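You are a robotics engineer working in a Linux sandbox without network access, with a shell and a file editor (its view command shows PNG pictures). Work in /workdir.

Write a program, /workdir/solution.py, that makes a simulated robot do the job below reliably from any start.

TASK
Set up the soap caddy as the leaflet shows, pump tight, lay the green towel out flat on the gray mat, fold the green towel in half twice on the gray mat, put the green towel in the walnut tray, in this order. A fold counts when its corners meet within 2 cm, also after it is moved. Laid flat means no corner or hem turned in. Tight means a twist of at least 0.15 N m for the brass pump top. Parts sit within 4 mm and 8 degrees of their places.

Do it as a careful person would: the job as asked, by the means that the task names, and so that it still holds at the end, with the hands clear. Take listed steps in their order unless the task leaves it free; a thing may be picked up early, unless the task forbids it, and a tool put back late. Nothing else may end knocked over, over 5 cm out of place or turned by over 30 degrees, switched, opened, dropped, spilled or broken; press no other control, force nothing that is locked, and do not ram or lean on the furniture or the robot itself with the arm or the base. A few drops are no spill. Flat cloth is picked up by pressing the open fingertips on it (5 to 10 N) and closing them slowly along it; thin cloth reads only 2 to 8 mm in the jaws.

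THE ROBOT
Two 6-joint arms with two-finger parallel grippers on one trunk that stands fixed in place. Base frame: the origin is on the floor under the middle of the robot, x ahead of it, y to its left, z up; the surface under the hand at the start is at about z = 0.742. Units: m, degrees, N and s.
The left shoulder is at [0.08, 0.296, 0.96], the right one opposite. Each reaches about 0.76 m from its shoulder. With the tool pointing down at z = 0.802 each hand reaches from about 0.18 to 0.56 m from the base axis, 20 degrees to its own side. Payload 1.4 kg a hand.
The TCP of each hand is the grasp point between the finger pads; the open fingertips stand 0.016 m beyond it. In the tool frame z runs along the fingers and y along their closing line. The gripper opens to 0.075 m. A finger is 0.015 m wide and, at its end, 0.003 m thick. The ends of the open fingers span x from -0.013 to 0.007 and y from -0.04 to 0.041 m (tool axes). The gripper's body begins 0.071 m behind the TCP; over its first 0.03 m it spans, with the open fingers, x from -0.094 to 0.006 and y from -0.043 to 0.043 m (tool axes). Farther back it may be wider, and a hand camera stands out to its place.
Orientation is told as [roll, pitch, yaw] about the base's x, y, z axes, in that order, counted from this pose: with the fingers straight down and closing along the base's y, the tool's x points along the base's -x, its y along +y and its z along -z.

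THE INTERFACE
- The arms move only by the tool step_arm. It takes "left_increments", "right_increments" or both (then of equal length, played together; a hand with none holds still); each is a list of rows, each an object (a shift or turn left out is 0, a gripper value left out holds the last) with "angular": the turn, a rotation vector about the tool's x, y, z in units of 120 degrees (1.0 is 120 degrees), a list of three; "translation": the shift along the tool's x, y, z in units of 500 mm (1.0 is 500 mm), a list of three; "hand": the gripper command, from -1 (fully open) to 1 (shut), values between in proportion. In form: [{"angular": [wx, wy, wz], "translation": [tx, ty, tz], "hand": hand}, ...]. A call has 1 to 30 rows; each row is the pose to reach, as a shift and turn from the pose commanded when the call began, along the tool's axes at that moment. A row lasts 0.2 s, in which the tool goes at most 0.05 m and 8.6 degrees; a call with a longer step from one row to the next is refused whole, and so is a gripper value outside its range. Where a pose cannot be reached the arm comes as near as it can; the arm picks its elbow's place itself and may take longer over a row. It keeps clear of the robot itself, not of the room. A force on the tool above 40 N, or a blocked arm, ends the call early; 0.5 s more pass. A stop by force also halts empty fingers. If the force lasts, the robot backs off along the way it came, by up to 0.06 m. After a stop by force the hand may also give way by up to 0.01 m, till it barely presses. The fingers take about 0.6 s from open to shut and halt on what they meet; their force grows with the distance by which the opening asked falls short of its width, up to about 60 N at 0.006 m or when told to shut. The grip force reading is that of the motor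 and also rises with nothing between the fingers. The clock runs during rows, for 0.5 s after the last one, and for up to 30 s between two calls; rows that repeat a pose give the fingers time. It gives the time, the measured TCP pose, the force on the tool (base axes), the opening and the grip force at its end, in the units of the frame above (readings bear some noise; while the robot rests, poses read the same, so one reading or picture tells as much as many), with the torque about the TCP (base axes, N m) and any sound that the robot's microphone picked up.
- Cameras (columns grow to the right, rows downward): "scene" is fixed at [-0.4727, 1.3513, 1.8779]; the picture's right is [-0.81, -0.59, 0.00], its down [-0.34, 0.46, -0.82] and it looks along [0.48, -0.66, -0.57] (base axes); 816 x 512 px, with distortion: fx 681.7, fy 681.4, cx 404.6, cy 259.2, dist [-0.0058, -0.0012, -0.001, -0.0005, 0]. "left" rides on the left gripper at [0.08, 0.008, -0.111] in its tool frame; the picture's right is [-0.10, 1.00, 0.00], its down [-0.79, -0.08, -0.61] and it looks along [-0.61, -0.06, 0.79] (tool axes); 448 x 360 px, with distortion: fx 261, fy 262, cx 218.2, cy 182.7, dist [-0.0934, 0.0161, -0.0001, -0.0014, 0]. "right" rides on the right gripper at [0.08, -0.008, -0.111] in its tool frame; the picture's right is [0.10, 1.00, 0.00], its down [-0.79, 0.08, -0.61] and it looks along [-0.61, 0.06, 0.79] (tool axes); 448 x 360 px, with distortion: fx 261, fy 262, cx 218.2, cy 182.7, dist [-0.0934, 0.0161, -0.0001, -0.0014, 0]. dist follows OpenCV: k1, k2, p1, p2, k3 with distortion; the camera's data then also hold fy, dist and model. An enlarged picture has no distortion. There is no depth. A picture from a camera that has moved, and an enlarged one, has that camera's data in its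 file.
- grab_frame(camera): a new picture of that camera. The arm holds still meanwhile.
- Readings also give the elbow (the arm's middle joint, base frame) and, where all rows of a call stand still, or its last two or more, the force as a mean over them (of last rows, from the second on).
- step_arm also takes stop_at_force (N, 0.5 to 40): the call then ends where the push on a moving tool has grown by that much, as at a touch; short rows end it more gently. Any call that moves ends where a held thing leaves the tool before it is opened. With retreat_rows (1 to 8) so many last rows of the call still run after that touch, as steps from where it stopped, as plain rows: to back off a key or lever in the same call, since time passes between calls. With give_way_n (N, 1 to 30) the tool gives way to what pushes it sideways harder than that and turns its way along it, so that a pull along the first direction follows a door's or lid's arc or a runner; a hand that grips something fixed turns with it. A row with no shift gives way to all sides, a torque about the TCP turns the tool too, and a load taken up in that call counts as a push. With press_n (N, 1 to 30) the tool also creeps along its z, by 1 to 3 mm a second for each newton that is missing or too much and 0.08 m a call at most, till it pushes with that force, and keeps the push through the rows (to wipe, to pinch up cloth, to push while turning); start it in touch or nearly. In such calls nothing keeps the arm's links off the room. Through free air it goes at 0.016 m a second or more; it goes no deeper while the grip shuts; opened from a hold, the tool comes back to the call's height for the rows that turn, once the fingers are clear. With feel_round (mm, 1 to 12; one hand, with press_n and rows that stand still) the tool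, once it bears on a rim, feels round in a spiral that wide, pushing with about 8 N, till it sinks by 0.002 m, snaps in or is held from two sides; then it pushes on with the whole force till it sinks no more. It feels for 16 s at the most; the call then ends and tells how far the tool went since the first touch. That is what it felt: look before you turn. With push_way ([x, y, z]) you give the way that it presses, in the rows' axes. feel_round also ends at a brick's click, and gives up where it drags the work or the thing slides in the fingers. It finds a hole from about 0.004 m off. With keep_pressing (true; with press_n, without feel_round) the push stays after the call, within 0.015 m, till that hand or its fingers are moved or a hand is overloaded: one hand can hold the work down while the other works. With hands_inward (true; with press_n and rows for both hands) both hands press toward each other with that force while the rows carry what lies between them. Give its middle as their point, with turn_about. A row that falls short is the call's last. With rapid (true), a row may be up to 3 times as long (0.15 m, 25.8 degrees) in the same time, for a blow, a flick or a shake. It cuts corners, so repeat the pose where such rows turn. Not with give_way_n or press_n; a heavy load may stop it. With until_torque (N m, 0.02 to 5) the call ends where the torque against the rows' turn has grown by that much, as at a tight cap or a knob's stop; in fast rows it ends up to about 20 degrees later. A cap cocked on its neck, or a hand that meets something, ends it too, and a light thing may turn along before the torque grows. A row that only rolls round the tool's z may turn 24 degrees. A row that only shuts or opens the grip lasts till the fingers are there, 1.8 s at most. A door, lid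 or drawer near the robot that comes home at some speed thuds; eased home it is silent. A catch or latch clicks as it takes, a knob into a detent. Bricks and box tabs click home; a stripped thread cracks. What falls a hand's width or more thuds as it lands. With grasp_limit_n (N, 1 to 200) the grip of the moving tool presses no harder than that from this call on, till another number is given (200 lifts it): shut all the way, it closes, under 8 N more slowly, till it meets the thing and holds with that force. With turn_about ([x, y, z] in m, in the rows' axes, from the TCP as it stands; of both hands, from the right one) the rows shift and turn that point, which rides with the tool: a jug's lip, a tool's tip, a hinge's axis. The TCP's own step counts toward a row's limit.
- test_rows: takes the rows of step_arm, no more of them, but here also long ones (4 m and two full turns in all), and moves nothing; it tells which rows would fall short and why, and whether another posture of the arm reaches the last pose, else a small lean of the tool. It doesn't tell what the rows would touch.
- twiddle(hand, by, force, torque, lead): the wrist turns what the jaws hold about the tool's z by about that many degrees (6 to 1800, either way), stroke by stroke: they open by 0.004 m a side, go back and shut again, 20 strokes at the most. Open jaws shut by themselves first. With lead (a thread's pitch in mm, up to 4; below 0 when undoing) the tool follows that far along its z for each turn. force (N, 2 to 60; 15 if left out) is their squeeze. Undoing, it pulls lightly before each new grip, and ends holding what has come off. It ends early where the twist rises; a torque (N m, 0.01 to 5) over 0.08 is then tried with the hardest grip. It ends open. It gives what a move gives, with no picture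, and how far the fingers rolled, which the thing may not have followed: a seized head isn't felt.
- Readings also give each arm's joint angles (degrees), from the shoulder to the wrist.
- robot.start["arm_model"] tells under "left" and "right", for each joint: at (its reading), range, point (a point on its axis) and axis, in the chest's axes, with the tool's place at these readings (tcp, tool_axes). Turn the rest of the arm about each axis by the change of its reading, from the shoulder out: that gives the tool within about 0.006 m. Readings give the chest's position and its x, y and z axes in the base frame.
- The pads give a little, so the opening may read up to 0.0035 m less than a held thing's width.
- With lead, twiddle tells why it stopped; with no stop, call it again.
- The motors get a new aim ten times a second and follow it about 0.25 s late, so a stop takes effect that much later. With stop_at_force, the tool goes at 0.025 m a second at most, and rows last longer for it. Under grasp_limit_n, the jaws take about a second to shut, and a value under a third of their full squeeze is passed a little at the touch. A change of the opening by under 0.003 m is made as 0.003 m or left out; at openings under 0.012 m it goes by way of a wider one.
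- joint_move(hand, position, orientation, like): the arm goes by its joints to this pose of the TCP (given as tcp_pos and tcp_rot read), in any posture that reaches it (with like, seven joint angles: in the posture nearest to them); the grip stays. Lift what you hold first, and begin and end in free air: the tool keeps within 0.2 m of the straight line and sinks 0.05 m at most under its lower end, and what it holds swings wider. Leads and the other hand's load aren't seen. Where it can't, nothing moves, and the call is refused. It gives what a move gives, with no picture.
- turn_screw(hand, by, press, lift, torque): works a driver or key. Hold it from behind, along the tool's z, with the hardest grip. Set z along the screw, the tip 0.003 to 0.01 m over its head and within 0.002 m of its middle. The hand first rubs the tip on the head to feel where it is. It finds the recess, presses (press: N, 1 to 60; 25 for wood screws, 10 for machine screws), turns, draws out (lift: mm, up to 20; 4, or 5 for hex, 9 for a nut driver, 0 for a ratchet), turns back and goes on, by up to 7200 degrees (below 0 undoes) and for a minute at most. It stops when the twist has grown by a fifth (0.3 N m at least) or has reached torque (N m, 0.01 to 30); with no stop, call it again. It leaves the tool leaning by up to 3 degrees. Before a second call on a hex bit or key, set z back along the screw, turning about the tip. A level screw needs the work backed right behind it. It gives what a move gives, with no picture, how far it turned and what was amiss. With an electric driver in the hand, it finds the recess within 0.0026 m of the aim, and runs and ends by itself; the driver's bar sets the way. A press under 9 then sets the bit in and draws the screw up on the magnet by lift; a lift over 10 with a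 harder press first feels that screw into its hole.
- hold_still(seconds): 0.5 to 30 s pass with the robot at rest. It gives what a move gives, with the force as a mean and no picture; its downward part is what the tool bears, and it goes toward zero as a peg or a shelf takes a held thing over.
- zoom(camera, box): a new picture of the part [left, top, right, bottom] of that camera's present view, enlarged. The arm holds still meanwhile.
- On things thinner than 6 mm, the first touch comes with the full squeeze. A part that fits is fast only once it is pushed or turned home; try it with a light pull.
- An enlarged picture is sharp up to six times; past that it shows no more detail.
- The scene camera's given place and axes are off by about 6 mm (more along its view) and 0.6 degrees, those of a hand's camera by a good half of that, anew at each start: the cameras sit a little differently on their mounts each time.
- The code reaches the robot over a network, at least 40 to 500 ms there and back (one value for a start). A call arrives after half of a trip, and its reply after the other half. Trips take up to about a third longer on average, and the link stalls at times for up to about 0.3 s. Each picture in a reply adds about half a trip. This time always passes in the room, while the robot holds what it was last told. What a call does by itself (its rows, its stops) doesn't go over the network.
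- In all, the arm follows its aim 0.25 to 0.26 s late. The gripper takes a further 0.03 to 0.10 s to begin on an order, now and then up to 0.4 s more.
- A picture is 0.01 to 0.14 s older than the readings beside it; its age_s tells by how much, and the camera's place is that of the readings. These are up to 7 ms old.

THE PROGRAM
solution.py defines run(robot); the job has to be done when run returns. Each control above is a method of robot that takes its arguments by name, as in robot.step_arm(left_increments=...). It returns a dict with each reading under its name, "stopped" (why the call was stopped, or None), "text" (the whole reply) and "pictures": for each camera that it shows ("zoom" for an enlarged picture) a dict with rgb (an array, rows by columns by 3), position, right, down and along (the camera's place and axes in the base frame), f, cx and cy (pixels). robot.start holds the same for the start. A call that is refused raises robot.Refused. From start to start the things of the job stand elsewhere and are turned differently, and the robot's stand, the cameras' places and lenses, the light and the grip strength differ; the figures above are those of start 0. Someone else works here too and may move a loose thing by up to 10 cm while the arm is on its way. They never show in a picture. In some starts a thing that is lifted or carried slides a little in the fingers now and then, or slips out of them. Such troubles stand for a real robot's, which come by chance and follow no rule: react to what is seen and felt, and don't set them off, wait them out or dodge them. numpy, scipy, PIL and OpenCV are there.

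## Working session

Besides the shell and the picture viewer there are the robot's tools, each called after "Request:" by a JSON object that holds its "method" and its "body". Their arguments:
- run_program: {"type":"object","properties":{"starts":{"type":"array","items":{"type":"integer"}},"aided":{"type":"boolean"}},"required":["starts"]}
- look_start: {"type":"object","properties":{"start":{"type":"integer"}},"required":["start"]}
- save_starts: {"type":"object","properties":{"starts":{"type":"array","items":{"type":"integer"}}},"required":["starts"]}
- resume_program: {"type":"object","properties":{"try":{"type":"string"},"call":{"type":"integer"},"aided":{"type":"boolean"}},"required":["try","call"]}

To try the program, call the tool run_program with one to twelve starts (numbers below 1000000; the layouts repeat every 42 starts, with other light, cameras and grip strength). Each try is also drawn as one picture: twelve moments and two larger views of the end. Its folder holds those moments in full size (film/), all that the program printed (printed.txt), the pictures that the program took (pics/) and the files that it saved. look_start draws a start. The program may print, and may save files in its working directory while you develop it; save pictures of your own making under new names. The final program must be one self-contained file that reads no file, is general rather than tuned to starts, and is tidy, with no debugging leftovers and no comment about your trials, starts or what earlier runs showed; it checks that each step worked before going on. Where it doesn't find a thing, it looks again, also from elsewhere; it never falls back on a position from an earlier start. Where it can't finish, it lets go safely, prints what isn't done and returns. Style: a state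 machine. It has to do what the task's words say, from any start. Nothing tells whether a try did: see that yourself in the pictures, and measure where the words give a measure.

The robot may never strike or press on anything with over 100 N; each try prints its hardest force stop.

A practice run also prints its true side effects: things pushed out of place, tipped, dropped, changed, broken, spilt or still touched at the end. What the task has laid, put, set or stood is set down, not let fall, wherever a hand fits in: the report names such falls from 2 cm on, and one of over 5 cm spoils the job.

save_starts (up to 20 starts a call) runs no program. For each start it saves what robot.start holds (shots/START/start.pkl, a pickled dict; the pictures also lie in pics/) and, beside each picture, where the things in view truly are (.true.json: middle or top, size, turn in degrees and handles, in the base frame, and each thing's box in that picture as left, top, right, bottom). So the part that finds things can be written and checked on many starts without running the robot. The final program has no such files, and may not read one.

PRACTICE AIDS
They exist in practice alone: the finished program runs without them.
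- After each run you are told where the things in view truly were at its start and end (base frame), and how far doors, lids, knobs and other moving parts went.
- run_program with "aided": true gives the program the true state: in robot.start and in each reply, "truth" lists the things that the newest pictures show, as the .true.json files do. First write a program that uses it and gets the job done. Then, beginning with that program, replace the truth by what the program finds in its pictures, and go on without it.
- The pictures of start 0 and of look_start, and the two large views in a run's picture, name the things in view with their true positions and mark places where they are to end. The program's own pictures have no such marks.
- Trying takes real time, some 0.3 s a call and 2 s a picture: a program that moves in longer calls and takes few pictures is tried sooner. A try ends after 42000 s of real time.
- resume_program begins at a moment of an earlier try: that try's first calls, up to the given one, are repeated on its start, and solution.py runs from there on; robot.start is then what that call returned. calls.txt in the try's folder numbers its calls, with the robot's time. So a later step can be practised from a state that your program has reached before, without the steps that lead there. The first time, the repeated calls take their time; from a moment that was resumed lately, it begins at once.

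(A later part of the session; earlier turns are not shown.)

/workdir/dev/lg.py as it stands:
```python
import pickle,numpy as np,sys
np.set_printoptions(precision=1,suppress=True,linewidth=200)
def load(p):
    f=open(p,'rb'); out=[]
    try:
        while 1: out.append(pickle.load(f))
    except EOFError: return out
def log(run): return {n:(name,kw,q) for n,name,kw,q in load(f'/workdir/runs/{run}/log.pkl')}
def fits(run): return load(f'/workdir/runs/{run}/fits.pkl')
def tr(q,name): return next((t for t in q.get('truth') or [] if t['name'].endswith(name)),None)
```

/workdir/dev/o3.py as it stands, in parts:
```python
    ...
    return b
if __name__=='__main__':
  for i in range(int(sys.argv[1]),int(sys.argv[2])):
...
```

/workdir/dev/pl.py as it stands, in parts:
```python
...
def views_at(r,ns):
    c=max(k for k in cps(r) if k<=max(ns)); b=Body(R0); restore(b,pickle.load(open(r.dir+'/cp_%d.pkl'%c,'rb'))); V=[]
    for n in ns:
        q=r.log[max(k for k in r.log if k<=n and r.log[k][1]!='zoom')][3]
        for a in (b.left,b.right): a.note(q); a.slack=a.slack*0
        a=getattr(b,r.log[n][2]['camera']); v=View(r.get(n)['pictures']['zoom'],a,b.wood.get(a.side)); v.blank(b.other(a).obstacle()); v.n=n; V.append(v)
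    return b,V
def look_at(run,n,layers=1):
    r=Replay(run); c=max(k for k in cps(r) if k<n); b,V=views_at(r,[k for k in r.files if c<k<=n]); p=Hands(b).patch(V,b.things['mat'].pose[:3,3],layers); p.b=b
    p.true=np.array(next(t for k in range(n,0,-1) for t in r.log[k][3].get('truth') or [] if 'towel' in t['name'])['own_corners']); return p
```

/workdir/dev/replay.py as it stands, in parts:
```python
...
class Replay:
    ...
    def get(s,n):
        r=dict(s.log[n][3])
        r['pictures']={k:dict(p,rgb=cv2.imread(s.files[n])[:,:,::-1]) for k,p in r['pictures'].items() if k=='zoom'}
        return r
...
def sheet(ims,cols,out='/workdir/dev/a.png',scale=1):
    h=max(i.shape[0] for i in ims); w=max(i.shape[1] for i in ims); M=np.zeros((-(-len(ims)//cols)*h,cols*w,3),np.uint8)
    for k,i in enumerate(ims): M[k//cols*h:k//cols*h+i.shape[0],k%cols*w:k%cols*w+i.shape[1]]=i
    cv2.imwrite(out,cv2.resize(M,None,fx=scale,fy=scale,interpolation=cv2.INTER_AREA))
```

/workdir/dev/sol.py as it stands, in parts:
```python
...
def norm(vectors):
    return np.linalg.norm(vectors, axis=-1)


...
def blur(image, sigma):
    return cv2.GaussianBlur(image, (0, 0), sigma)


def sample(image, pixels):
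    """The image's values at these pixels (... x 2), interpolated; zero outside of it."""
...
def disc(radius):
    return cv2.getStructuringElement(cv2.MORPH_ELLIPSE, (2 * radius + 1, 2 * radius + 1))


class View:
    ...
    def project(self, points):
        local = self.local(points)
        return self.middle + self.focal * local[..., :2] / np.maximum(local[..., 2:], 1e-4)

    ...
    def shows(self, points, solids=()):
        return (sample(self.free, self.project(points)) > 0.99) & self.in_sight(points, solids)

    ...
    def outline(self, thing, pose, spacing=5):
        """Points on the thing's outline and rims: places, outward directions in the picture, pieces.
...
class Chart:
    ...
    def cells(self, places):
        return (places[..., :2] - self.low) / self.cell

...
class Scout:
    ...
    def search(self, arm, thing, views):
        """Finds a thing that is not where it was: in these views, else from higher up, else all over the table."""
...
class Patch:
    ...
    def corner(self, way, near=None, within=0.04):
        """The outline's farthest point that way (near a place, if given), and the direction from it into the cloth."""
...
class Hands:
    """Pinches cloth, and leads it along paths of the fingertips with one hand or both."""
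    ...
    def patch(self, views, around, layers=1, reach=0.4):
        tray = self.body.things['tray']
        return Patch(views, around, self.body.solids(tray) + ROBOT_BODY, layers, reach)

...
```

```bash
cd /workdir/dev; cat src/30_vision.py | sed -n 1,230p; cat pv.py pl.py rj.py rec.py
```

```text
# ---------------------------------------------------------------- pictures

WHOLE_VIEW = [0, 0, 448, 360]
OPPONENT = np.array([[3.0, -3.0, 0.0], [0.0, 2.0, -2.0], [1 / 3, 1 / 3, 1 / 3]], np.float32)
HUE = np.array([[1.0, -1.0, 0.0], [0.0, 1.0, -1.0], [1 / 3, 1 / 3, 1 / 3]], np.float32)


def blur(image, sigma):
    return cv2.GaussianBlur(image, (0, 0), sigma)


def sample(image, pixels):
    """The image's values at these pixels (... x 2), interpolated; zero outside of it."""
    flat = np.clip(pixels.reshape(-1, 2), -1e4, 1e4).astype(np.float32)
    padded = np.zeros((len(flat) // 1024 + 1, 1024, 2), np.float32)
    padded.reshape(-1, 2)[:len(flat)] = flat
    values = cv2.remap(image, padded, None, cv2.INTER_LINEAR)
    return values.reshape((-1,) + image.shape[2:])[:len(flat)].reshape(pixels.shape[:-1] + image.shape[2:])


def disc(radius):
    return cv2.getStructuringElement(cv2.MORPH_ELLIPSE, (2 * radius + 1, 2 * radius + 1))


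class View:
    """One picture of a hand's camera, with the best knowledge of where it was taken from."""
    SLACK = np.array([0.003, 0.002, 0.002, 0.003, 0.003, 0.003])

    def __init__(self, picture, arm, usual_wood=None):
        rig = arm.rig
        self.rig, self.opening = rig, arm.width
        self.rgb = blur(np.asarray(picture['rgb'], np.float32), 0.7)
        self.focal, self.middle = picture['f'], np.array([picture['cx'], picture['cy']]) - 0.5
        self.joints = backward(rig.side, stated_camera(picture) @ inverse(rig.stated_mount))
        self.basis = rig.basis(self.joints, arm.play)
        self.slack = arm.slack
        self.update()
        self.free = self.beside_gripper()
        self.hue = np.log(blur(self.rgb, 0.8) + 4) @ HUE.T
        self.wood = self.table_colour(usual_wood)
        self.cache = {}

    def update(self):
        frames = link_frames(self.rig.side, self.joints + self.basis @ self.rig.values[:13] + self.slack)
        self.pivots, self.axes = joint_axes(frames)
        self.tool, self.stretch = self.rig.tool(frames), self.rig.stretch(frames)
        self.camera = self.tool @ self.rig.mount()
        self.eye = self.camera[:3, 3]

    def coarse(self):
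        """The same view in a third of its size."""
        small = copy.copy(self)
        small.rgb, small.hue, small.free = (blur(image, 1.0)[::3, ::3] for image in (self.rgb, self.hue, self.free))
        small.focal, small.middle, small.cache = self.focal / 3, self.middle / 3, {}
        return small

    def local(self, points):
        return (points - self.eye) @ self.camera[:3, :3]

    def project(self, points):
        local = self.local(points)
        return self.middle + self.focal * local[..., :2] / np.maximum(local[..., 2:], 1e-4)

    def rays(self, pixels):
        flat = (np.asarray(pixels, float) - self.middle) / self.focal
        return unit(flat @ self.camera[:3, :2].T + self.camera[:3, 2])

    def on_level(self, pixels, height):
        rays = self.rays(pixels)
        return self.eye + rays * ((height - self.eye[2]) / np.minimum(rays[..., 2:], -1e-6))

    def beside_gripper(self):
        """1 where the picture shows the room, 0 at its border and where it shows the hand itself."""
        free = np.zeros(self.rgb.shape[:2], np.uint8)
        free[1:-1, 1:-1] = 1
        palm = block((0.1, 0.1 + self.opening / 3, 0.03), 0.001, -0.094) - [0.044, 0, 0]
        fingers = finger_points(self.opening).reshape(2, -1, 3)
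        hulls = [palm] + [f[f[:, 0] > -0.05] for f in fingers] + [f[f[:, 2] < -0.027] for f in fingers]
        for points in hulls:
            pixels = np.round(self.project(apply(self.tool, points))).astype(np.int32)
            cv2.fillConvexPoly(free, cv2.convexHull(pixels), 0)
        margin = 0.011 if self.rig.values.any() else 0.04
        return cv2.erode(free, disc(int(self.focal * margin) + 1)).astype(np.float32)

    def blank(self, balls):
        """Leaves out the part of the picture that these balls cover."""
        for centre, radius, depth in zip(balls.centres, balls.radii, self.local(balls.centres)[:, 2]):
            if depth > 0.5 * norm(centre - self.eye):
                size = self.focal * (radius + 0.008) * norm(centre - self.eye) / depth ** 2
                cv2.circle(self.free, np.round(self.project(centre)).astype(int).tolist(), int(size), 0, -1)

    def table_colour(self, usual):
        """Colour of the table's wood in this picture; the usual one where little of it shows."""
        rows, columns = np.mgrid[0:self.rgb.shape[0]:4, 0:self.rgb.shape[1]:4]
        spots = self.on_level(np.stack([columns, rows], -1), TABLE)
        hue = self.hue[rows, columns]
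        wood = (self.free[rows, columns] > 0) & (spots[..., 0] > 0.3) & (spots[..., 0] < 0.85)
        wood &= (np.abs(spots[..., 1]) < 0.7) & (hue[..., 1] > 0.21) & (hue[..., 1] < 0.48)
        wood &= (hue[..., 0] > 0.05) & (hue[..., 0] < 0.26) & (hue[..., 2] > 4.35)
        if wood.sum() > 400:
            return np.median(hue[wood], 0)
        return np.array([0.16, 0.33, 4.9], np.float32) if usual is None else usual

    def likeness(self, colour):
        """From 0 to 1 for each pixel: whether its colour lies within these bounds."""
        key = np.asarray(colour).tobytes()
        if key not in self.cache:
            hue = self.hue - self.wood
            inside = np.minimum(hue - colour[0], colour[1] - hue) / [0.02, 0.04, 0.15]
            self.cache[key] = np.clip(inside.min(-1) + 0.5, 0, 1).astype(np.float32)
        return self.cache[key]

    def edge_field(self):
        """Strength and direction of the picture's edges, as a vector of the doubled angle."""
        if 'edges' not in self.cache:
            tones = np.log(blur(self.rgb, 1.4) + 15) @ OPPONENT.T
            across, down = cv2.Sobel(tones, cv2.CV_32F, 1, 0), cv2.Sobel(tones, cv2.CV_32F, 0, 1)
            xx, yy, xy = (across ** 2).sum(-1), (down ** 2).sum(-1), (across * down).sum(-1)
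            self.cache['edges'] = np.stack([xx - yy, 2 * xy], -1) / (xx + yy + 0.04)[..., None]
        return self.cache['edges']

    def in_sight(self, points, solids):
        seen = np.ones(points.shape[:-1], bool)
        for solid in solids:
            seen &= ~solid.hides(self.eye, points)
        return seen

    def shows(self, points, solids=()):
        return (sample(self.free, self.project(points)) > 0.99) & self.in_sight(points, solids)

    def share_of(self, thing, solids):
        """How much of the thing's outline this view shows."""
        seen = self.shows(self.outline(thing, thing.pose)[0], solids)
        return seen.sum() / (len(seen) + 1)

    def outline(self, thing, pose, spacing=5):
        """Points on the thing's outline and rims: places, outward directions in the picture, pieces.

        Rim points have the piece number -1.
        """
        places, outwards, numbers, hulls = [np.zeros((0, 3))], [np.zeros((0, 2))], [np.zeros(0, int)], []
        for number, piece in enumerate(thing.pieces):
            world = apply(pose, piece)
            world = world[self.local(world)[:, 2] > 0.01]
            if len(world) < len(piece):
                continue
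            pixels = self.project(world)
            ring = cv2.convexHull(pixels.astype(np.float32), returnPoints=False)[:, 0]
            following = np.roll(ring, -1)
            sides = pixels[following] - pixels[ring]
            normals = unit(sides[:, ::-1] * [1, -1])
            run = np.concatenate([[0], np.cumsum(norm(sides))])
            count = int(np.clip(run[-1] / spacing, 6, 90))
            stations = (np.arange(count) + 0.5) * run[-1] / count
            side = np.searchsorted(run, stations) - 1
            part = (stations - run[side]) / np.diff(run)[side]
            near, far = self.local(world[ring[side]])[:, 2], self.local(world[following[side]])[:, 2]
            part = (part * near / (part * near + (1 - part) * far))[:, None]
            places.append(world[ring[side]] * (1 - part) + world[following[side]] * part)
            outwards.append(normals[side])
            numbers.append(np.full(count, number))
            hulls.append((number, normals, (normals * pixels[ring]).sum(-1)))
        places, outwards, numbers = np.vstack(places), np.vstack(outwards), np.concatenate(numbers)
        keep = np.ones(len(places), bool)
        for number, normals, levels in hulls if len(hulls) > 1 else ():
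            keep &= (numbers == number) | ((self.project(places) @ normals.T - levels).max(-1) > 1.5)
        places, outwards, numbers = places[keep], outwards[keep], numbers[keep]
        rim = apply(pose, thing.rims[:, :3])
        if len(rim) and unit(self.eye - rim[0]) @ pose[:3, 2] > 0.25:
            out = thing.rims[:, 3:] @ pose[:3, :3].T * 1e-4
            normals = unit((self.project(rim + np.cross(out, pose[:3, 2])) - self.project(rim))[:, ::-1] * [1, -1])
            normals *= np.sign(((self.project(rim + out) - self.project(rim)) * normals).sum(-1))[:, None]
            places, outwards = np.vstack([places, rim]), np.vstack([outwards, normals])
            numbers = np.concatenate([numbers, np.full(len(rim), -1)])
        return places, outwards, numbers

    def edge_marks(self, thing, reach, solids):
        """Finds the picture's edges within reach (pixels) of the thing's expected ones.

        Gives the thing's own points, the pixels found, their directions, and how many were sought.
        """
        places, outwards, numbers = self.outline(thing, thing.pose)
        seen = self.shows(places, solids)
        places, outwards, is_rim = places[seen], outwards[seen], numbers[seen] < 0
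        pixels = self.project(places)
        steps = np.arange(-reach - 1, reach + 1.01, 0.25)
        track = pixels[:, None] + outwards[:, None] * steps[:, None]
        sideways = outwards[:, None, ::-1] * [1, -1]
        profile = sum(sample(self.rgb, track + sideways * k) for k in (-1.5, 0, 1.5)) / 3
        change = ((profile[:, 8:] - profile[:, :-8]) / (profile.mean(1, keepdims=True) + 15)) @ OPPONENT.T
        strength = np.where(is_rim[:, None], change[..., 2], norm(change))
        peaks = (strength >= np.roll(strength, 1, 1)) & (strength >= np.roll(strength, -1, 1))
        peaks[:, [0, -1]] = False
        weighed = strength * peaks * np.exp(-0.5 * (steps[4:-4] / reach) ** 2)
        found = pixels + outwards * steps[4:-4][weighed.argmax(1)][:, None]
        good = (weighed.max(1) > 0.045) & (sample(self.free, found) > 0.99)
        return apply(inverse(thing.pose), places[good]), found[good], outwards[good], len(places)

    def match(self, thing, pose, offsets, solids):
        """Sum of the evidence along the outline for each offset of the pose, and the points counted."""
        places, outwards, numbers = self.outline(thing, pose, 6)
        seen = self.in_sight(places, solids)
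        outwards, numbers = outwards[seen], numbers[seen]
        pixels = self.project(places[seen] + offsets[:, None])
        free = sample(self.free, pixels) > 0.9
        doubled = np.stack([outwards[:, 0] ** 2 - outwards[:, 1] ** 2, 2 * outwards.prod(-1)], -1)
        edge = (sample(self.edge_field(), pixels) * doubled).sum(-1)
        like = self.likeness(thing.colour)
        step = sample(like, pixels - 2.5 * outwards) - sample(like, pixels + 2.5 * outwards)
        plain = (numbers < 0) | (numbers == 5)
        return (np.where(plain, edge, (edge + step) / 2) * free).sum(-1), free.sum(-1)


def stated_camera(picture):
    pose = shift(picture['position'])
    pose[:3, :3] = Rotation.from_matrix(np.stack([picture[k] for k in ('right', 'down', 'along')], -1)).as_matrix()
    return pose


def others(things, *but):
    """The solids of all things that are known, but for the given ones."""
    return [solid for thing in things if thing not in but for solid in thing.solids()]


def evidence(views, thing, pose, solids, offsets=np.zeros((1, 3))):
    """How well the pictures bear out the thing at each offset of the pose: about 0 to 1."""
    sums, counts = zip(*(view.match(thing, pose, offsets, solids) for view in views))
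    return sum(sums) / (sum(counts) + 15)


# pv.py cols scale run:a-b[:kinds] ... : patches (p: of lookouts, d: all), scene zooms (s), hand pictures (h)
from replay import *
ims=[]
for a in sys.argv[3:]:
    run,rg,*k=a.split(':'); k=k[0] if k else 'ps'; r=Replay(run); I=[]
    ok=lambda n:any(int(x.split('-')[0])<=n<=int(x.split('-')[-1]) for x in rg.split(','))
    for n,f in r.files.items():
        if ok(n) and ('s' if r.log[n][2]['camera']=='scene' else 'h') in k:
            im=cv2.imread(f); im=cv2.resize(im,(round(im.shape[1]*300/im.shape[0]),300),interpolation=cv2.INTER_AREA); c=max(0,(im.shape[1]-390)//2); im=im[:,c:c+390].copy(); cv2.putText(im,str(n),(3,22),0,.8,(0,0,255),2); I.append((n,im))
    P={int(f[-8:-4]):f for f in glob.glob(r.dir+'/patch_*.png')}
    high=lambda n:r.log[n][3]['pictures']['zoom']['position'][2]>1.0
    I+=[(n,cv2.resize(cv2.imread(f),(390,300),interpolation=cv2.INTER_CUBIC)) for n,f in P.items() if ok(n) and ('d' in k or 'p' in k and high(n) and not(n+4 in P and high(n+4)))]
    ims+=[i for n,i in sorted(I,key=lambda e:e[0])]
sheet(ims,min(len(ims),int(sys.argv[1])),scale=float(sys.argv[2]))
from replay import *
def cps(r): return sorted(int(f.split('_')[-1][:-4]) for f in glob.glob(r.dir+'/cp_*.pkl'))
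class R0: start=pickle.load(open('/workdir/shots/0/start.pkl','rb'))
def views_at(r,ns):
    c=max(k for k in cps(r) if k<=max(ns)); b=Body(R0); restore(b,pickle.load(open(r.dir+'/cp_%d.pkl'%c,'rb'))); V=[]
    for n in ns:
        q=r.log[max(k for k in r.log if k<=n and r.log[k][1]!='zoom')][3]
        for a in (b.left,b.right): a.note(q); a.slack=a.slack*0
        a=getattr(b,r.log[n][2]['camera']); v=View(r.get(n)['pictures']['zoom'],a,b.wood.get(a.side)); v.blank(b.other(a).obstacle()); v.n=n; V.append(v)
    return b,V
def look_at(run,n,layers=1):
    r=Replay(run); c=max(k for k in cps(r) if k<n); b,V=views_at(r,[k for k in r.files if c<k<=n]); p=Hands(b).patch(V,b.things['mat'].pose[:3,3],layers); p.b=b
    p.true=np.array(next(t for k in range(n,0,-1) for t in r.log[k][3].get('truth') or [] if 'towel' in t['name'])['own_corners']); return p
# job_at(run,call): Job rebuilt at a checkpoint, fed with the logged replies
from replay import *
note=lambda *a:None
def job_at(run,n):
    r=Replay(run); r.n=n; rec=Rec(r,n); j=Job(rec); e=restore(j.body,pickle.load(open(r.dir+'/cp_%d.pkl'%n,'rb'))); j.lays,j.folds=e['lays'],e['folds']
    for name in ('bottle','pump','candle','dish','soap'):
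        if j.body.things[name].pose is not None: Seat(j.body.things,name).is_filled()
    return j

# ======================================================= development only
import pickle, time, traceback, sys, os
np.set_printoptions(precision=1, suppress=True, linewidth=200)
class Rec:
    """Logs every call; pictures are in pics/ by call number."""
    def __init__(s, robot, first=0):
        s.robot, s.start, s.n, s.truth, s.clock = robot, robot.start, first, {}, 0
        s.f = open('log.pkl', 'wb') if type(robot).__name__ != 'Replay' else None
        s.keep('start', {}, robot.start)
    def keep(s, name, kw, r):
        for t in r.get('truth') or []: s.truth[t['name']] = t
        s.clock = r.get('clock', s.clock)
        if s.f:
            q = dict(r); q['pictures'] = {k: {a: b for a, b in p.items() if a != 'rgb'} for k, p in (r.get('pictures') or {}).items()}
            pickle.dump((s.n, name, kw, q), s.f); s.f.flush()
    def __getattr__(s, name):
        if name.startswith('__'): raise AttributeError(name)
        if name == 'Refused': return s.robot.Refused
        def call(**kw):
            s.n += 1
            r = getattr(s.robot, name)(**kw)
            s.keep(name, kw, r)
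            if name != 'zoom':
                x = [l for l in r['text'].split('\n') if not l.startswith(('left_', 'right_', 'chest', 'clock')) and ' joints allow' not in l]
                if x: print(f'   [{s.n}]', ' | '.join(x)[:230])
            return r
        return call
def true_of(rec, name):
    return next((t for n, t in rec.truth.items() if n.endswith({'pump': 'top'}.get(name, name))), None)
def show_things(body, names=None):
    for t in body.things.values():
        g = true_of(body.robot, t.name)
        if names and t.name not in names: continue
        if t.pose is None: print(t.name, None, end='; ')
        elif g: print(t.name, (t.centre() - g.get('centre', g.get('top'))) * 1e3, round(wrap(bearing(t.pose[:3, 0]) / DEG - g['yaw'], 90), 1), end='; ')
    print()
_picture = Body.picture
def _logged_picture(s, arm, *a, **k):
    v = _picture(s, arm, *a, **k); v.n = s.robot.n
    if not s.robot.f: s.robot.robot.views[v.n] = v
    return v
Body.picture = _logged_picture
def plain(o):
    if type(o).__name__ in ('Solid',): return ('Solid', o.pose, o.half * 2, o.is_round)
    return o
def checkpoint(body, label, **extra):
    d = dict(things={n: t.pose for n, t in body.things.items()}, wood=body.wood, unseen={k: plain(v) for k, v in body.unseen.items()}, extra=extra, n=body.robot.n,
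             arms={a.side: dict(play=a.play, wind=a.wind, slack=a.slack, opening=a.opening, joints=a.joints, width=a.width, grasp=a.grasp, held=a.held and a.held.name, values=a.rig.values, mount=a.rig.stated_mount) for a in (body.left, body.right)})
    if body.robot.f: pickle.dump(d, open(f'cp_{body.robot.n}.pkl', 'wb'))
    print(f'== {label} call {body.robot.n} t={body.robot.clock:.0f} cpu={time.process_time():.0f}')
def restore(body, d):
    for n, p in d['things'].items(): body.things[n].pose = p
    body.wood = d['wood']; body.unseen = {k: Solid(*v[1:]) for k, v in d['unseen'].items()}
    for a in (body.left, body.right):
        e = d['arms'][a.side]
        for k in ('play', 'wind', 'slack', 'opening', 'joints', 'width', 'grasp'): setattr(a, k, e[k])
        a.held = e['held'] and body.things[e['held']]; a.rig.values = e['values']; a.rig.stated_mount = e['mount']
    return d['extra']
class Tee:
    def __init__(s): s.f, s.out, s.buf = open('out.txt', 'w'), sys.stdout, ''
    def write(s, t):
        s.f.write(t); s.f.flush(); s.buf += t
        *lines, s.buf = s.buf.split('\n')
        for l in lines:
            for key in ('EXC', 'Setback', 'Not done', 'lost', 'SLID', '!!', 'filled False'):
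                if key in l: s.out.write(l[l.index(key):][:(400 if key in ('EXC', '!!') else 90)] + '\n'); break
    def flush(s): pass
def run(robot):
    rec = Rec(robot); sys.stdout = tee = Tee()
    try: main(rec)
    except Exception as e:
        tb = traceback.extract_tb(e.__traceback__)
        print('EXC', repr(e)[:300], [(f.name, f.lineno) for f in tb[2:]])
    print(); sys.stdout = tee.out
def resumed(rec, path, n=None):
    d = pickle.load(open('/workdir/runs/' + path, 'rb')); rec.n = n or d['n']
    now = rec.start
    rec.start = pickle.load(open('/workdir/shots/0/start.pkl', 'rb'))
    b = Body(rec); b.extra = restore(b, d)
    if n:
        for a in (b.left, b.right): a.note(now)
    return b
_fitrun = Fit.run
def _logged_fit(s, *a):
    _fitrun(s, *a)
    if len(s.views) <= 2 and s.things and os.getcwd().startswith('/workdir/runs'):
        with open('fits.pkl', 'ab') as f:
            for v in s.views:
                P = [v.outline(t, t.pose)[0] for t in s.things]
                pickle.dump((getattr(v, 'n', 0), [v.project(p[v.shows(p, others(s.scenery, t))]) for p, t in zip(P, s.things)], v.tool, v.camera, v.opening, {t.name: t.pose for t in s.scenery}), f)
Fit.run = _logged_fit
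```

```bash
cd /workdir/dev; export OMP_NUM_THREADS=1; cat f1.py; cat f1b.py; grep -h "look f1\|look f2\|!! .* tray" ../runs/052_*/out.txt | cut -c1-150 | sed 's/.*!!//' 
```

```text
# f1.py runs : per first fold and hand: pinch width, corner rel. to tips when over (x,out,z), tips rel. far corner, final error
from lg import *
import re
mm=lambda v:str((np.array(v)*1e3).round().astype(int).tolist()).replace(' ','')
for run in sys.argv[1:]:
    L=log(run); txt=open(f'/workdir/runs/{run}/out.txt').read()
    for m in re.finditer(r'-- (\d+) apex.*\n.*-- (\d+) over(?:.*\n){1,3}?!! (\d+) look f1 a[\d.]+ (\[.*?\])',txt):
        r=L[int(m[2])][2]; c=np.array(tr(r,'towel')['own_corners']); e=np.array(next(tr(L[k][2],'towel') for k in range(int(m[3]),0,-1) if tr(L[k][2],'towel'))['own_corners'])
        top=np.argsort(np.array(tr(L[int(m[1])][2],'towel')['own_corners'])[:,2])[2:]; top=top[np.argsort(-c[top,1])]; s=run[1:].replace('_start','/')+' '+m[3]+m[4].replace('.','')
        for i,side,w in zip(top,('left','right'),(1,-1)):
            s+=' | w%.1f over%s end%s'%(r[side+'_grip_width']*1e3,mm((c[i]-c[3-i])*[1,w,1]),mm((e[i]-e[3-i])*[1,w,1]))
        print(s)
from pl import *
import re
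mm=lambda v:str((np.array(v)*1e3).round().astype(int).tolist()).replace(' ','')
T=lambda q:np.array(next(t for t in q['truth'] if 'towel' in t['name'])['own_corners'])
rows=[]
for run in sys.argv[1:]:
    r=Replay(run); txt=open(r.dir+'/out.txt').read(); b=Body(R0); restore(b,pickle.load(open(r.dir+'/cp_%d.pkl'%cps(r)[-1],'rb')))
    for m in re.finditer(r'-- (\d+) pinched.*\n.*\n.*\n-- (\d+) apex.*\n.*-- (\d+) over',txt):
        n,a,o=map(int,m.groups()); Q=lambda k:r.log[k][3]; top=np.argsort(T(Q(n+1))[:,2])[2:]; top=top[np.argsort(-T(Q(n))[top,1])]
        e=next(k for k in range(o+3,o+9) if r.log[k+1][1]=='zoom')
        for i,arm in zip(top,(b.left,b.right)):
            s=''
            for k in (n-1,n,n+1,o):
                arm.note(Q(k)); s+=' '+mm((fingertips(arm)-T(Q(k))[i])*[1,-arm.way,1])
                if k==n-1: q=(arm.joints/DEG).round().astype(int).tolist()
            u=T(Q(e))[i]-fingertips(arm)
            rows.append((u[0],'%s %s unroll %s'%(run[1:].replace('_start','/'),arm.side[0],mm(u[:2]*[1,arm.way]))+s+' '+str(q).replace(' ','')))
for _,s in sorted(rows): print(s)
 570 look f1 a1.06 [368. 139.] mis 7 over -14 [[5, -7], [0, 1]]
 591 look f2 a1.03 [190. 138.] mis 7 over -16 out [ 0. -0.  6. -6.] far [-0.  1.  1. -2.] spread 12
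 610 tray a0.96 [186. 133.] mis 8 over -12 at [7. 5.] out [-5. -0.  8. -4.] far [ 0. -1.  0.  1.] spread 13
 619 look f1 a1.01 [361. 137.] mis 5 over -14 [[-1, -1], [5, 8]]
 636 look f2 a1.02 [182. 140.] mis 7 over -28 out [ 1. -0.  7. -8.] far [ 2. -0.  1. -2.] spread 15
 654 tray a0.95 [179. 136.] mis 7 over -13 at [  5. -12.] out [ 2.  1.  5. -8.] far [-1. -2.  1.  2.] spread 13
 677 look f2 a0.97 [177. 138.] mis 7 over 272 out [ 2.  1.  5. -8.] far [-1. -2.  1.  2.] spread 13
 695 tray a0.96 [182. 134.] mis 9 over -10 at [12. -2.] out [  2.   2.   6. -10.] far [-1. -2. -0.  4.] spread 16
 726 look f1 a1.02 [365. 138.] mis 6 over -17 [[-5, 4], [7, 11]]
 743 look f2 a1.01 [185. 141.] mis 7 over -29 out [-5. -1. 10. -4.] far [ 6.  1. -2. -6.] spread 17
 762 tray a0.96 [181. 133.] mis 7 over -20 at [ 4. -1.] out [ 0. -1.  7. -6.] far [ 4.  1. -3. -2.] spread 13
 479 look f1 a1.02 [372. 141.] mis 13 over 6 [[20, -18], [-6, 1]]
 571 look f1 a1.03 [364. 139.] mis 5 over -2 [[15, -8], [-2, 2]]
 592 look f2 a1.01 [190. 144.] mis 12 over -2 out [-8. -9. 16.  1.] far [  4.   5.   2. -11.] spread 25
 716 look f1 a1.00 [355. 139.] mis 7 over -25 [[8, -4], [2, 3]]
 733 look f2 a0.96 [186. 136.] mis 8 over -43 out [ 1. -1.  8. -8.] far [ 2.  6. -1. -7.] spread 17
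 751 tray a0.97 [187. 135.] mis 7 over 1 at [13.  1.] out [  3.   1.   7. -11.] far [-2.  0.  0.  2.] spread 18
 670 look f1 a1.01 [369. 137.] mis 7 over 1 [[-7, 9], [23, 21]]
 687 look f2 a1.00 [184. 137.] mis 6 over -22 out [-6.  4.  0.  1.] far [  4.  -1.  10. -13.] spread 23
 706 tray a0.87 [169. 135.] mis 16 over -16 at [ 4. 10.] out [-2.  4. -1. -1.] far [  4.  -3.  10. -10.] spread 20
 733 look f2 a0.89 [176. 132.] mis 12 over 252 out [-2.  4. -1. -1.] far [  4.  -3.  10. -10.] spread 20
 561 look f1 a1.04 [366. 136.] mis 6 over -12 [[3, -8], [-3, -4]]
 578 look f2 a1.04 [188. 142.] mis 8 over -24 out [-1.  3.  4. -6.] far [-2. -3.  3.  3.] spread 10
 596 tray a1.01 [183. 138.] mis 8 over -15 at [6. 2.] out [-5.  4.  6. -5.] far [-3. -4.  4.  4.] spread 13
 703 look f1 a1.02 [362. 137.] mis 5 over -24 [[-1, 2], [3, 10]]
 720 look f2 a1.02 [185. 141.] mis 8 over -35 out [-2. -0.  9. -6.] far [ 1. -0.  2. -3.] spread 16
 738 tray a0.98 [179. 138.] mis 7 over -14 at [ 6. -8.] out [ 1.  1.  6. -8.] far [-1. -2.  1.  1.] spread 14
 675 look f1 a0.99 [362. 131.] mis 7 over -23 [[-47, 3], [-43, 7]]
 692 look f2 a1.00 [192. 138.] mis 10 over -61 out [ -3.  -4.  18. -10.] far [  8.   9. -25.   8.] spread 43
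 711 tray a0.93 [179. 135.] mis 18 over -12 at [10. -3.] out [  2.  -1. -14.  14.] far [  6.   7.  16. -30.] spread 54
 734 look f2 a0.99 [183. 141.] mis 12 over 254 out [  2.  -1. -14.  14.] far [  6.   7.  16. -30.] spread 54
 567 look f1 a1.03 [366. 137.] mis 7 over -14 [[1, -7], [-1, -1]]
 584 look f2 a1.04 [195. 144.] mis 9 over -50 out [-4. -3. 11. -5.] far [ 1.  1.  1. -3.] spread 16
 602 tray a1.00 [186. 135.] mis 8 over -7 at [ 2. -3.] out [-3. -0. 10. -6.] far [ 1. -5. -0.  4.] spread 16
```

```bash
cd /workdir/dev; export OMP_NUM_THREADS=1; cat > rv.py <<'E'
# rv.py cols run:n:layers ... : rectified, contrast-stretched towel views (one per camera)
from pl import *
ims=[]
for a in sys.argv[2:]:
    run,n,l=a.split(':'); p=look_at(run,int(n),int(l))
    u,v=np.meshgrid(np.arange(.5,-.5,-.001),np.arange(.5,-.5,-.001))
    k=(abs(u[0])<p.size[0]/2+.012),(abs(v[:,0])<p.size[1]/2+.012)
    P=(p.middle+u[...,None]*p.along+v[...,None]*p.across)[k[1]][:,k[0]]
    for w in p.views[-2:]:
        im=sample(w.rgb,w.project(P)); g=np.median(im[...,1][w.shows(P)]); im=np.clip((im/g-.35)*190,0,255).astype(np.uint8)[...,::-1].copy()
        cv2.putText(im,run[4:]+' '+n,(2,10),0,.4,(0,0,255),1); ims.append(im)
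    print(w.rgb.shape,w.focal)
H=max(i.shape[0] for i in ims);W=max(i.shape[1] for i in ims)
sheet([np.pad(i,((0,H-i.shape[0]),(0,W-i.shape[1]),(0,0))) for i in ims],int(sys.argv[1]),scale=1)
E
python rv.py 4 052_start6:675:2 052_start37:670:2 052_start19:571:2 052_start1:570:2 052_start18:726:2 052_start7:567:2
```

```text
(358, 448, 3) 232.1
(358, 448, 3) 232.1
(358, 448, 3) 232.1
(358, 448, 3) 232.1
(358, 448, 3) 232.1
(358, 448, 3) 232.1
```

View /workdir/dev/a.png

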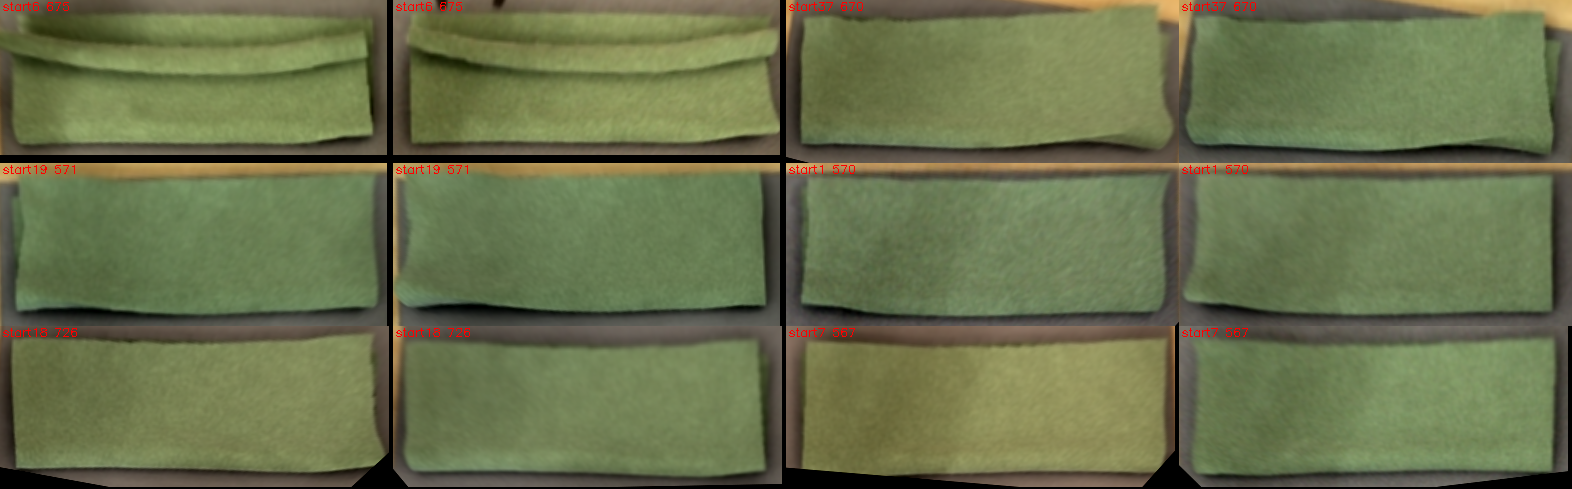

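```bash
cd /workdir/dev; export OMP_NUM_THREADS=1; cat > cr.py <<'E'
from pl import *
import re
def crease(p,thr=(0.03,0.045,0.06),er=8):
    m=np.zeros(p.chart.points.shape[:2],np.uint8); u=np.round(p.chart.cells(p.inside)).astype(int); m[u[:,1],u[:,0]]=1
    out=[]
    for v in p.views:
        px=v.project(p.chart.points); l=blur(np.log(sample(v.rgb[...,1],px)+4),1.0)
        g=np.hypot(*np.gradient(l)); ok=cv2.erode(np.uint8(m*v.shows(p.chart.points,p.solids)),disc(er))>0
        out.append([int(((g>t)&ok).sum()) for t in thr])
    return np.max(out,0)
if __name__=='__main__':
  rows=[]
  for run in sys.argv[1:]:
    txt=open(f'/workdir/runs/{run}/out.txt').read()
    for m in re.finditer(r'!! (\d+) look f(\d) a([\d.]+) (\[.*?\]) mis (\d+) over (\S+) (.*)',txt):
        if float(m[3])<.93 or int(m[5])>19 or int(m[6])>100: continue
        p=look_at(run,int(m[1]),2**int(m[2])); c=crease(p)
        rows.append((m[2],c[1],'%s:%s f%s a%s mis%s %s %s'%(run.replace('_start','/'),m[1],m[2],m[3],m[5],c,m[7][-22:])))
  for r in sorted(rows): print(r[2])
E
python cr.py $(cd ../runs; ls -d 051_* 052_*)
```

```text
051/18:347 f0 a0.96 mis13 [14  0  0] 0.97
051/22:273 f0 a0.98 mis12 [46  0  0] 0.96
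051/5:201 f0 a0.98 mis9 [4 0 0] 0.98
052/15:599 f0 a0.99 mis8 [5 0 0] 0.98
052/18:654 f0 a0.97 mis15 [0 0 0] 0.96
052/18:702 f0 a0.98 mis8 [0 0 0] 0.97
052/19:455 f0 a0.98 mis12 [7 0 0] 0.96
052/1:546 f0 a0.99 mis11 [3 0 0] 0.96
052/30:696 f0 a0.98 mis12 [50  0  0] 0.97
052/37:612 f0 a1.00 mis10 [2 0 0] 0.98
052/37:629 f0 a1.00 mis7 [0 0 0] 1.00
052/37:646 f0 a1.01 mis8 [0 0 0] 1.00
052/3:560 f0 a0.96 mis19 [25  0  0] 0.95
052/4:483 f0 a0.96 mis15 [0 0 0] 0.95
052/4:520 f0 a0.99 mis11 [13  0  0] 0.99
052/4:537 f0 a1.00 mis11 [12  0  0] 1.00
052/5:683 f0 a0.98 mis10 [0 0 0] 0.98
052/6:655 f0 a0.97 mis11 [8 0 0] 0.96
052/7:543 f0 a0.99 mis8 [0 0 0] 0.98
052/37:592 f0 a0.97 mis19 [78  1  0] 0.96
052/4:503 f0 a0.97 mis13 [190   4   0] 0.97
051/30:222 f0 a0.97 mis12 [45  5  3] 0.98
052/19:547 f0 a0.99 mis10 [142  51   1] 0.97
051/30:243 f0 a0.94 mis17 [309  64  12] 0.94
052/30:652 f0 a0.95 mis19 [156  67  34] 0.95
051/22:293 f1 a1.03 mis7 [0 0 0] [[0, -2], [6, 3]]
051/5:221 f1 a1.02 mis5 [7 0 0] [[5, -3], [-1, 1]]
052/15:619 f1 a1.01 mis5 [15  0  0] [[-1, -1], [5, 8]]
052/18:726 f1 a1.02 mis6 [0 0 0] [[-5, 4], [7, 11]]
052/19:571 f1 a1.03 mis5 [0 0 0] [[15, -8], [-2, 2]]
052/1:570 f1 a1.06 mis7 [0 0 0] [[5, -7], [0, 1]]
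052/30:716 f1 a1.00 mis7 [0 0 0] [[8, -4], [2, 3]]
052/4:561 f1 a1.04 mis6 [2 0 0] [[3, -8], [-3, -4]]
052/5:703 f1 a1.02 mis5 [0 0 0] [[-1, 2], [3, 10]]
052/7:567 f1 a1.03 mis7 [1 0 0] [[1, -7], [-1, -1]]
052/37:670 f1 a1.01 mis7 [16  8  5] [[-7, 9], [23, 21]]
052/19:479 f1 a1.02 mis13 [18 12  4] [[20, -18], [-6, 1]]
052/6:675 f1 a0.99 mis7 [2188 1074  565] [[-47, 3], [-43, 7]]
052/18:743 f2 a1.01 mis7 [64  0  0]  1. -2. -6.] spread 17
052/7:584 f2 a1.04 mis9 [1 0 0]  1.  1. -3.] spread 16
051/22:310 f2 a1.07 mis8 [75  3  0] -2.  3.  1.] spread 13
052/4:578 f2 a1.04 mis8 [6 3 1] -3.  3.  3.] spread 10
052/37:687 f2 a1.00 mis6 [107  22   8] .  10. -13.] spread 23
052/15:636 f2 a1.02 mis7 [50 26 20] -0.  1. -2.] spread 15
052/5:720 f2 a1.02 mis8 [52 37 26] -0.  2. -3.] spread 16
052/19:592 f2 a1.01 mis12 [78 51 35] .   2. -11.] spread 25
052/30:733 f2 a0.96 mis8 [64 52 39]  6. -1. -7.] spread 17
052/1:591 f2 a1.03 mis7 [96 85 81]  1.  1. -2.] spread 12
052/6:692 f2 a1.00 mis10 [190 138 108] . -25.   8.] spread 43
```

```bash
cd /workdir/dev; export OMP_NUM_THREADS=1; cat > f1c.py <<'E'
from pl import *
import re
mm=lambda v:str((np.array(v)*1e3).round().astype(int).tolist()).replace(' ','')
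def T(r,k): return np.array(next(t for j in range(k,0,-1) for t in r.log[j][3].get('truth') or [] if 'towel' in t['name'])['own_corners'])
for run in sys.argv[1:]:
    r=Replay(run); txt=open(r.dir+'/out.txt').read()
    for m in re.finditer(r'-- (\d+) apex.*\n.*-- (\d+) over(?:.*\n){1,3}?!! (\d+) look f1',txt):
        a,o,e=map(int,m.groups()); low=np.argsort(T(r,a)[:,2])[:2]; low=low[np.argsort(-T(r,a)[low,1])]
        b,V=views_at(r,[a-1,a]); p=look_at(run,e,2); s=run[1:].replace('_start','/')
        for i,v,w in zip(low,V,(1,-1)):
            ax=np.array([p.across,w*p.along]); t=T(r,a)[i]
            seen=Hands(b).patch([v],t,1,.07).corner(ax.sum(0),t)[0]
            near=p.outline[norm((p.outline-seen)[:,:2])<.045]
            s+=' | seen%s moved%s err%s est%s'%(mm(ax@(seen-t)),mm(ax@(T(r,e)[i]-t)),mm(ax@(T(r,e)[3-i]-T(r,e)[i])),mm(((near-seen)@ax.T).max(0)))
        print(s)
E
python f1c.py $(cd ../runs; ls -d 051_* 052_*); python f1b.py $(cd ../runs; ls -d 051_* 052_*)
```

```text
51/22 | seen[0,1] moved[1,0] err[0,-2] est[8,3] | seen[7,0] moved[0,0] err[6,-3] est[10,-1]
51/5 | seen[0,-4] moved[0,1] err[5,-3] est[12,3] | seen[-6,2] moved[1,1] err[-1,-1] est[9,2]
52/1 | seen[-1,-2] moved[0,0] err[5,-7] est[8,0] | seen[-4,-1] moved[3,0] err[0,-1] est[9,9]
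52/15 | seen[-1,-4] moved[0,1] err[-1,-1] est[5,7] | seen[2,-5] moved[-1,0] err[5,-8] est[12,4]
52/18 | seen[-2,-2] moved[1,0] err[-5,4] est[5,7] | seen[2,1] moved[0,0] err[8,-10] est[14,3]
52/19 | seen[-1,0] moved[0,0] err[21,-17] est[19,0] | seen[-1,-1] moved[4,0] err[-6,-1] est[7,10]
52/19 | seen[1,-1] moved[3,0] err[15,-8] est[21,2] | seen[0,-1] moved[1,0] err[-2,-2] est[5,5]
52/30 | seen[-4,3] moved[0,1] err[8,-4] est[20,-2] | seen[-5,-4] moved[1,1] err[2,-3] est[13,2]
52/37 | seen[-4,-2] moved[1,0] err[-6,10] est[3,13] | seen[-4,-2] moved[0,0] err[26,-17] est[24,3]
52/4 | seen[-1,0] moved[0,0] err[3,-8] est[13,0] | seen[6,-1] moved[1,0] err[-3,4] est[5,9]
52/5 | seen[-2,-3] moved[-1,0] err[-1,2] est[6,3] | seen[-5,0] moved[-1,0] err[3,-10] est[15,2]
52/6 | seen[1,-4] moved[0,0] err[-47,2] est[-2,7] | seen[4,-1] moved[-1,0] err[-43,-6] est[-2,3]
52/7 | seen[-2,0] moved[0,1] err[1,-7] est[11,1] | seen[6,-4] moved[-1,0] err[-1,1] est[2,10]
52/6 r unroll [-14,22] [16,22,2] [10,19,1] [9,17,2] [11,17,1] [29,27,127,26,-1,-57]
52/6 l unroll [-13,20] [15,26,0] [3,21,0] [3,19,2] [5,18,0] [-39,36,111,34,1,51]
52/4 r unroll [25,22] [19,24,-1] [15,20,0] [13,19,2] [17,19,3] [50,41,103,38,-1,-40]
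52/7 r unroll [27,20] [20,21,0] [14,19,-2] [14,17,-1] [16,18,-2] [45,34,114,32,0,-48]
52/18 l unroll [31,22] [15,26,0] [6,20,-2] [7,17,-2] [8,17,-3] [-50,39,104,34,1,39]
52/37 l unroll [32,33] [8,26,1] [-1,21,-9] [-1,18,-8] [1,19,-8] [-58,27,126,25,0,31]
52/19 r unroll [33,17] [14,22,1] [2,16,2] [4,15,0] [5,15,0] [56,34,113,22,-7,-33]
52/19 r unroll [33,16] [14,24,1] [1,17,1] [5,14,1] [5,14,3] [56,37,107,29,-5,-35]
51/22 l unroll [34,19] [16,25,-9] [3,21,-5] [4,18,-2] [4,18,-3] [-38,35,113,32,4,54]
51/22 r unroll [34,19] [20,19,1] [13,21,0] [10,18,1] [13,18,0] [30,27,128,24,-2,-59]
52/15 l unroll [36,16] [12,25,0] [3,20,-9] [2,17,-7] [4,17,-7] [-27,37,109,36,1,67]
52/5 l unroll [37,22] [14,25,-1] [1,21,-1] [2,18,0] [2,20,0] [-32,37,110,31,-1,58]
52/7 l unroll [38,21] [14,28,0] [5,25,-1] [5,22,1] [5,21,1] [-27,24,133,22,3,58]
52/15 r unroll [39,22] [16,23,0] [5,21,-1] [5,18,0] [7,19,0] [32,39,105,37,-2,-54]
52/4 l unroll [41,19] [14,24,-6] [13,19,-2] [13,15,-4] [14,15,-5] [-19,20,138,20,2,70]
51/5 l unroll [41,19] [12,23,-2] [3,22,-1] [3,20,1] [4,20,0] [-31,35,112,31,-2,60]
52/1 r unroll [41,20] [8,24,1] [2,24,1] [3,19,2] [4,19,1] [53,29,123,28,-1,-37]
52/1 l unroll [41,21] [12,23,0] [2,20,-1] [5,19,2] [5,21,1] [-36,21,139,24,-6,56]
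52/18 r unroll [41,13] [15,20,-2] [4,17,-1] [4,15,-2] [5,16,-3] [20,21,136,19,0,-70]
51/5 r unroll [42,20] [9,23,-1] [7,19,-2] [5,18,0] [6,18,0] [32,37,109,32,-2,-52]
52/30 r unroll [43,15] [9,21,4] [-4,16,3] [-2,15,1] [-3,16,3] [53,48,87,41,0,-38]
52/5 r unroll [44,15] [11,21,0] [-3,18,-1] [-2,15,0] [-2,15,-1] [30,38,106,34,-2,-55]
52/30 l unroll [47,21] [12,22,-2] [3,19,-2] [8,14,-4] [10,15,-3] [-12,20,139,17,-4,76]
52/19 l unroll [56,18] [12,21,3] [10,17,2] [11,13,8] [10,13,8] [-23,29,139,26,-19,44]
52/19 l unroll [57,8] [11,21,3] [7,20,0] [7,18,6] [8,17,8] [-23,28,140,22,-21,50]
52/37 r unroll [67,7] [7,25,-1] [7,19,-1] [5,16,6] [5,17,5] [38,23,136,24,5,-32]
```

```bash
cd /workdir/dev; cat > f0.py <<'E'
import re,sys
for run in sys.argv[1:]:
    way='';out=[]
    L=open(f'/workdir/runs/{run}/out.txt').read().split('\n')
    for k,l in enumerate(L):
        if m:=re.search(r'== (shake|open|lay|fold|put)',l): way=m[1][:2]
        if (m:=re.search(r'-- \d+ edge (\S+)',l)) and way=='la': way='F' if m[1]=='1' else 'B'
        if 'Setback' in l: way+='!'
        if m:=re.search(r'!! (\d+) look f(\d) a([\d.]+) \[ *(\d+)\. +(\d+)\.\] mis (\d+) over (\S+) (.*)',l):
            if m[2]=='0' and float(m[3])>.9 and '-v' in sys.argv[0:1]+[__import__('os').environ.get('V','')]: print('   ',run,m[1],way,m[3],m[6],L[k-1][-62:])
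            out.append('%s%s:%d'%(way,'' if m[2]=='0' else m[2],float(m[3])*100+.5)+('/%s'%m[6] if float(m[3])>.9 else '')+('q' if float(m[3])>.65 and int(m[4])<315 and m[2]=='0' else ''))
    print(run[1:].replace('_start','/'),' '.join(out))
E
V=-v python f0.py $(cd ../runs; ls -d 052_*)
```

```text
    052_start1 546 op 0.99 11 [[-120,185,3],[-122,-171,3],[121,-171,17],[131,169,3]] 0.96
52/1 :28 sh:62 op:99/11 fo1:106/7 fo2:103/7
    052_start15 599 op 0.99 8 [[118,-163,8],[124,180,3],[-123,191,4],[-132,-166,3]] 0.98
52/15 :28 sh:45 op:50 sh!:57 op:99/8 fo1:101/5 fo2:102/7 pu2:97/7
    052_start18 654 F 0.97 15 [[-111,183,3],[-128,-172,8],[124,-165,12],[135,166,3]] 0.96
    052_start18 678 B 0.92 18 [[-131,170,3],[-127,-165,6],[78,-167,3],[120,185,3]] 0.88
    052_start18 702 F 0.98 8 [[-121,175,4],[-105,-182,4],[146,-158,3],[129,182,3]] 0.97
52/18 :26 sh!:25 sh:56 op:90 B:89 F:97/15 B:92/18 F:98/8 fo1:102/6 fo2:101/7
    052_start19 455 op 0.98 12 [[-111,182,3],[-123,-172,3],[124,-176,3],[136,163,5]] 0.96
    052_start19 547 op 0.99 10 [[-114,-176,3],[-121,181,3],[130,176,5],[136,-163,3]] 0.97
52/19 !!:27 sh:56 op:98/12 fo1:102/13 sh:56 op:99/10 fo1:103/5 fo2:101/12 sh!:17 sh:45 op:63 sh:44 op:57 sh:52
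52/2 
    052_start3 560 F 0.96 19 [[-119,166,3],[-117,-192,3],[103,-137,3],[133,155,3]] 0.95
    052_start3 584 B 0.92 30 [[-131,168,3],[-123,-165,3],[94,-115,3],[121,185,3]] 0.91
    052_start3 604 F 0.93 21 [[-119,167,3],[-110,-189,3],[111,-128,3],[134,152,3]] 0.92
    052_start3 628 B 0.92 27 [[-131,165,3],[-121,-166,3],[98,-118,3],[121,187,3]] 0.91
52/3 :29 sh!:40 sh:53 op:90 B:88 F:96/19 B:92/30 F:93/21 B:92/27 sh:46 op:75q B!:77q F:84 B!:36
    052_start30 652 op 0.95 19 [[-75,-188,3],[-117,166,3],[133,174,13],[166,-159,3]] 0.95
    052_start30 696 F 0.98 12 [[-115,-185,3],[-130,171,4],[121,167,6],[137,-166,5]] 0.97
52/30 !:33 sh:43 op:60 sh:55 op:95/19 B:90 F:98/12 fo1:100/7 fo2:96/8
    052_start37 567 op 0.96 32 [[117,169,3],[138,-172,5],[-57,-177,3],[-138,163,3]] 0.95
    052_start37 592 B 0.97 19 [[134,159,4],[94,-194,5],[-151,-164,3],[-118,167,3]] 0.96
    052_start37 612 F 1.00 10 [[117,171,5],[135,-160,4],[-117,-179,3],[-135,177,3]] 0.98
    052_start37 629 fo! 1.00 7 [[114,177,5],[129,-170,4],[-122,-182,3],[-140,169,3]] 1.00
    052_start37 646 fo! 1.01 8 [[104,182,4],[132,-169,4],[-116,-191,3],[-149,161,4]] 1.00
52/37 :26 sh!:33 sh:56 op!:56 sh!:57 op:96/32 B:97/19 F:100/10 fo!:100/7 fo!:101/8 fo1:101/7 fo2:100/6 pu2:89 sh:55
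    052_start4 483 op 0.96 15 [[-89,195,8],[-126,-160,3],[119,-174,16],[150,159,1]] 0.95
    052_start4 503 B 0.97 13 [[-126,170,15],[-136,-171,3],[111,-182,7],[122,175,3]] 0.97
    052_start4 520 fo! 0.99 11 [[-127,174,8],[-133,-171,7],[112,-182,7],[122,175,3]] 0.99
    052_start4 537 fo! 1.00 11 [[-127,174,8],[-130,-175,6],[112,-182,7],[122,175,3]] 1.00
52/4 :31 sh:57 op:96/15 B:97/13 fo!:99/11 fo!:100/11 fo1:104/6 fo2:104/8
    052_start5 638 op 0.96 34 [[-125,143,3],[-28,-168,3],[176,-167,5],[123,174,3]] 0.97
    052_start5 683 F 0.98 10 [[-120,179,3],[-115,-178,3],[134,-170,5],[133,169,3]] 0.98
52/5 !:24 sh:52 op:96/34 B:78 F:98/10 fo1:102/5 fo2:102/8
    052_start6 611 F 0.98 23 [[170,-155,5],[116,177,4],[-137,148,4],[-59,-182,3]] 0.98
    052_start6 655 F 0.97 11 [[117,-170,7],[130,164,5],[-120,184,4],[-130,-173,3]] 0.96
52/6 !!!:27 sh:43 op:45 sh:53 op:85 F:98/23 B:82 F:97/11 fo1:99/7 fo2:100/10 pu2:99/12 sh!:19 sh:38 sh:43
    052_start7 543 op 0.99 8 [[-127,-177,3],[-122,179,3],[130,167,3],[126,-173,7]] 0.98
52/7 :31 sh:39 sh:48 op:99/8 fo1:103/7 fo2:104/9
```

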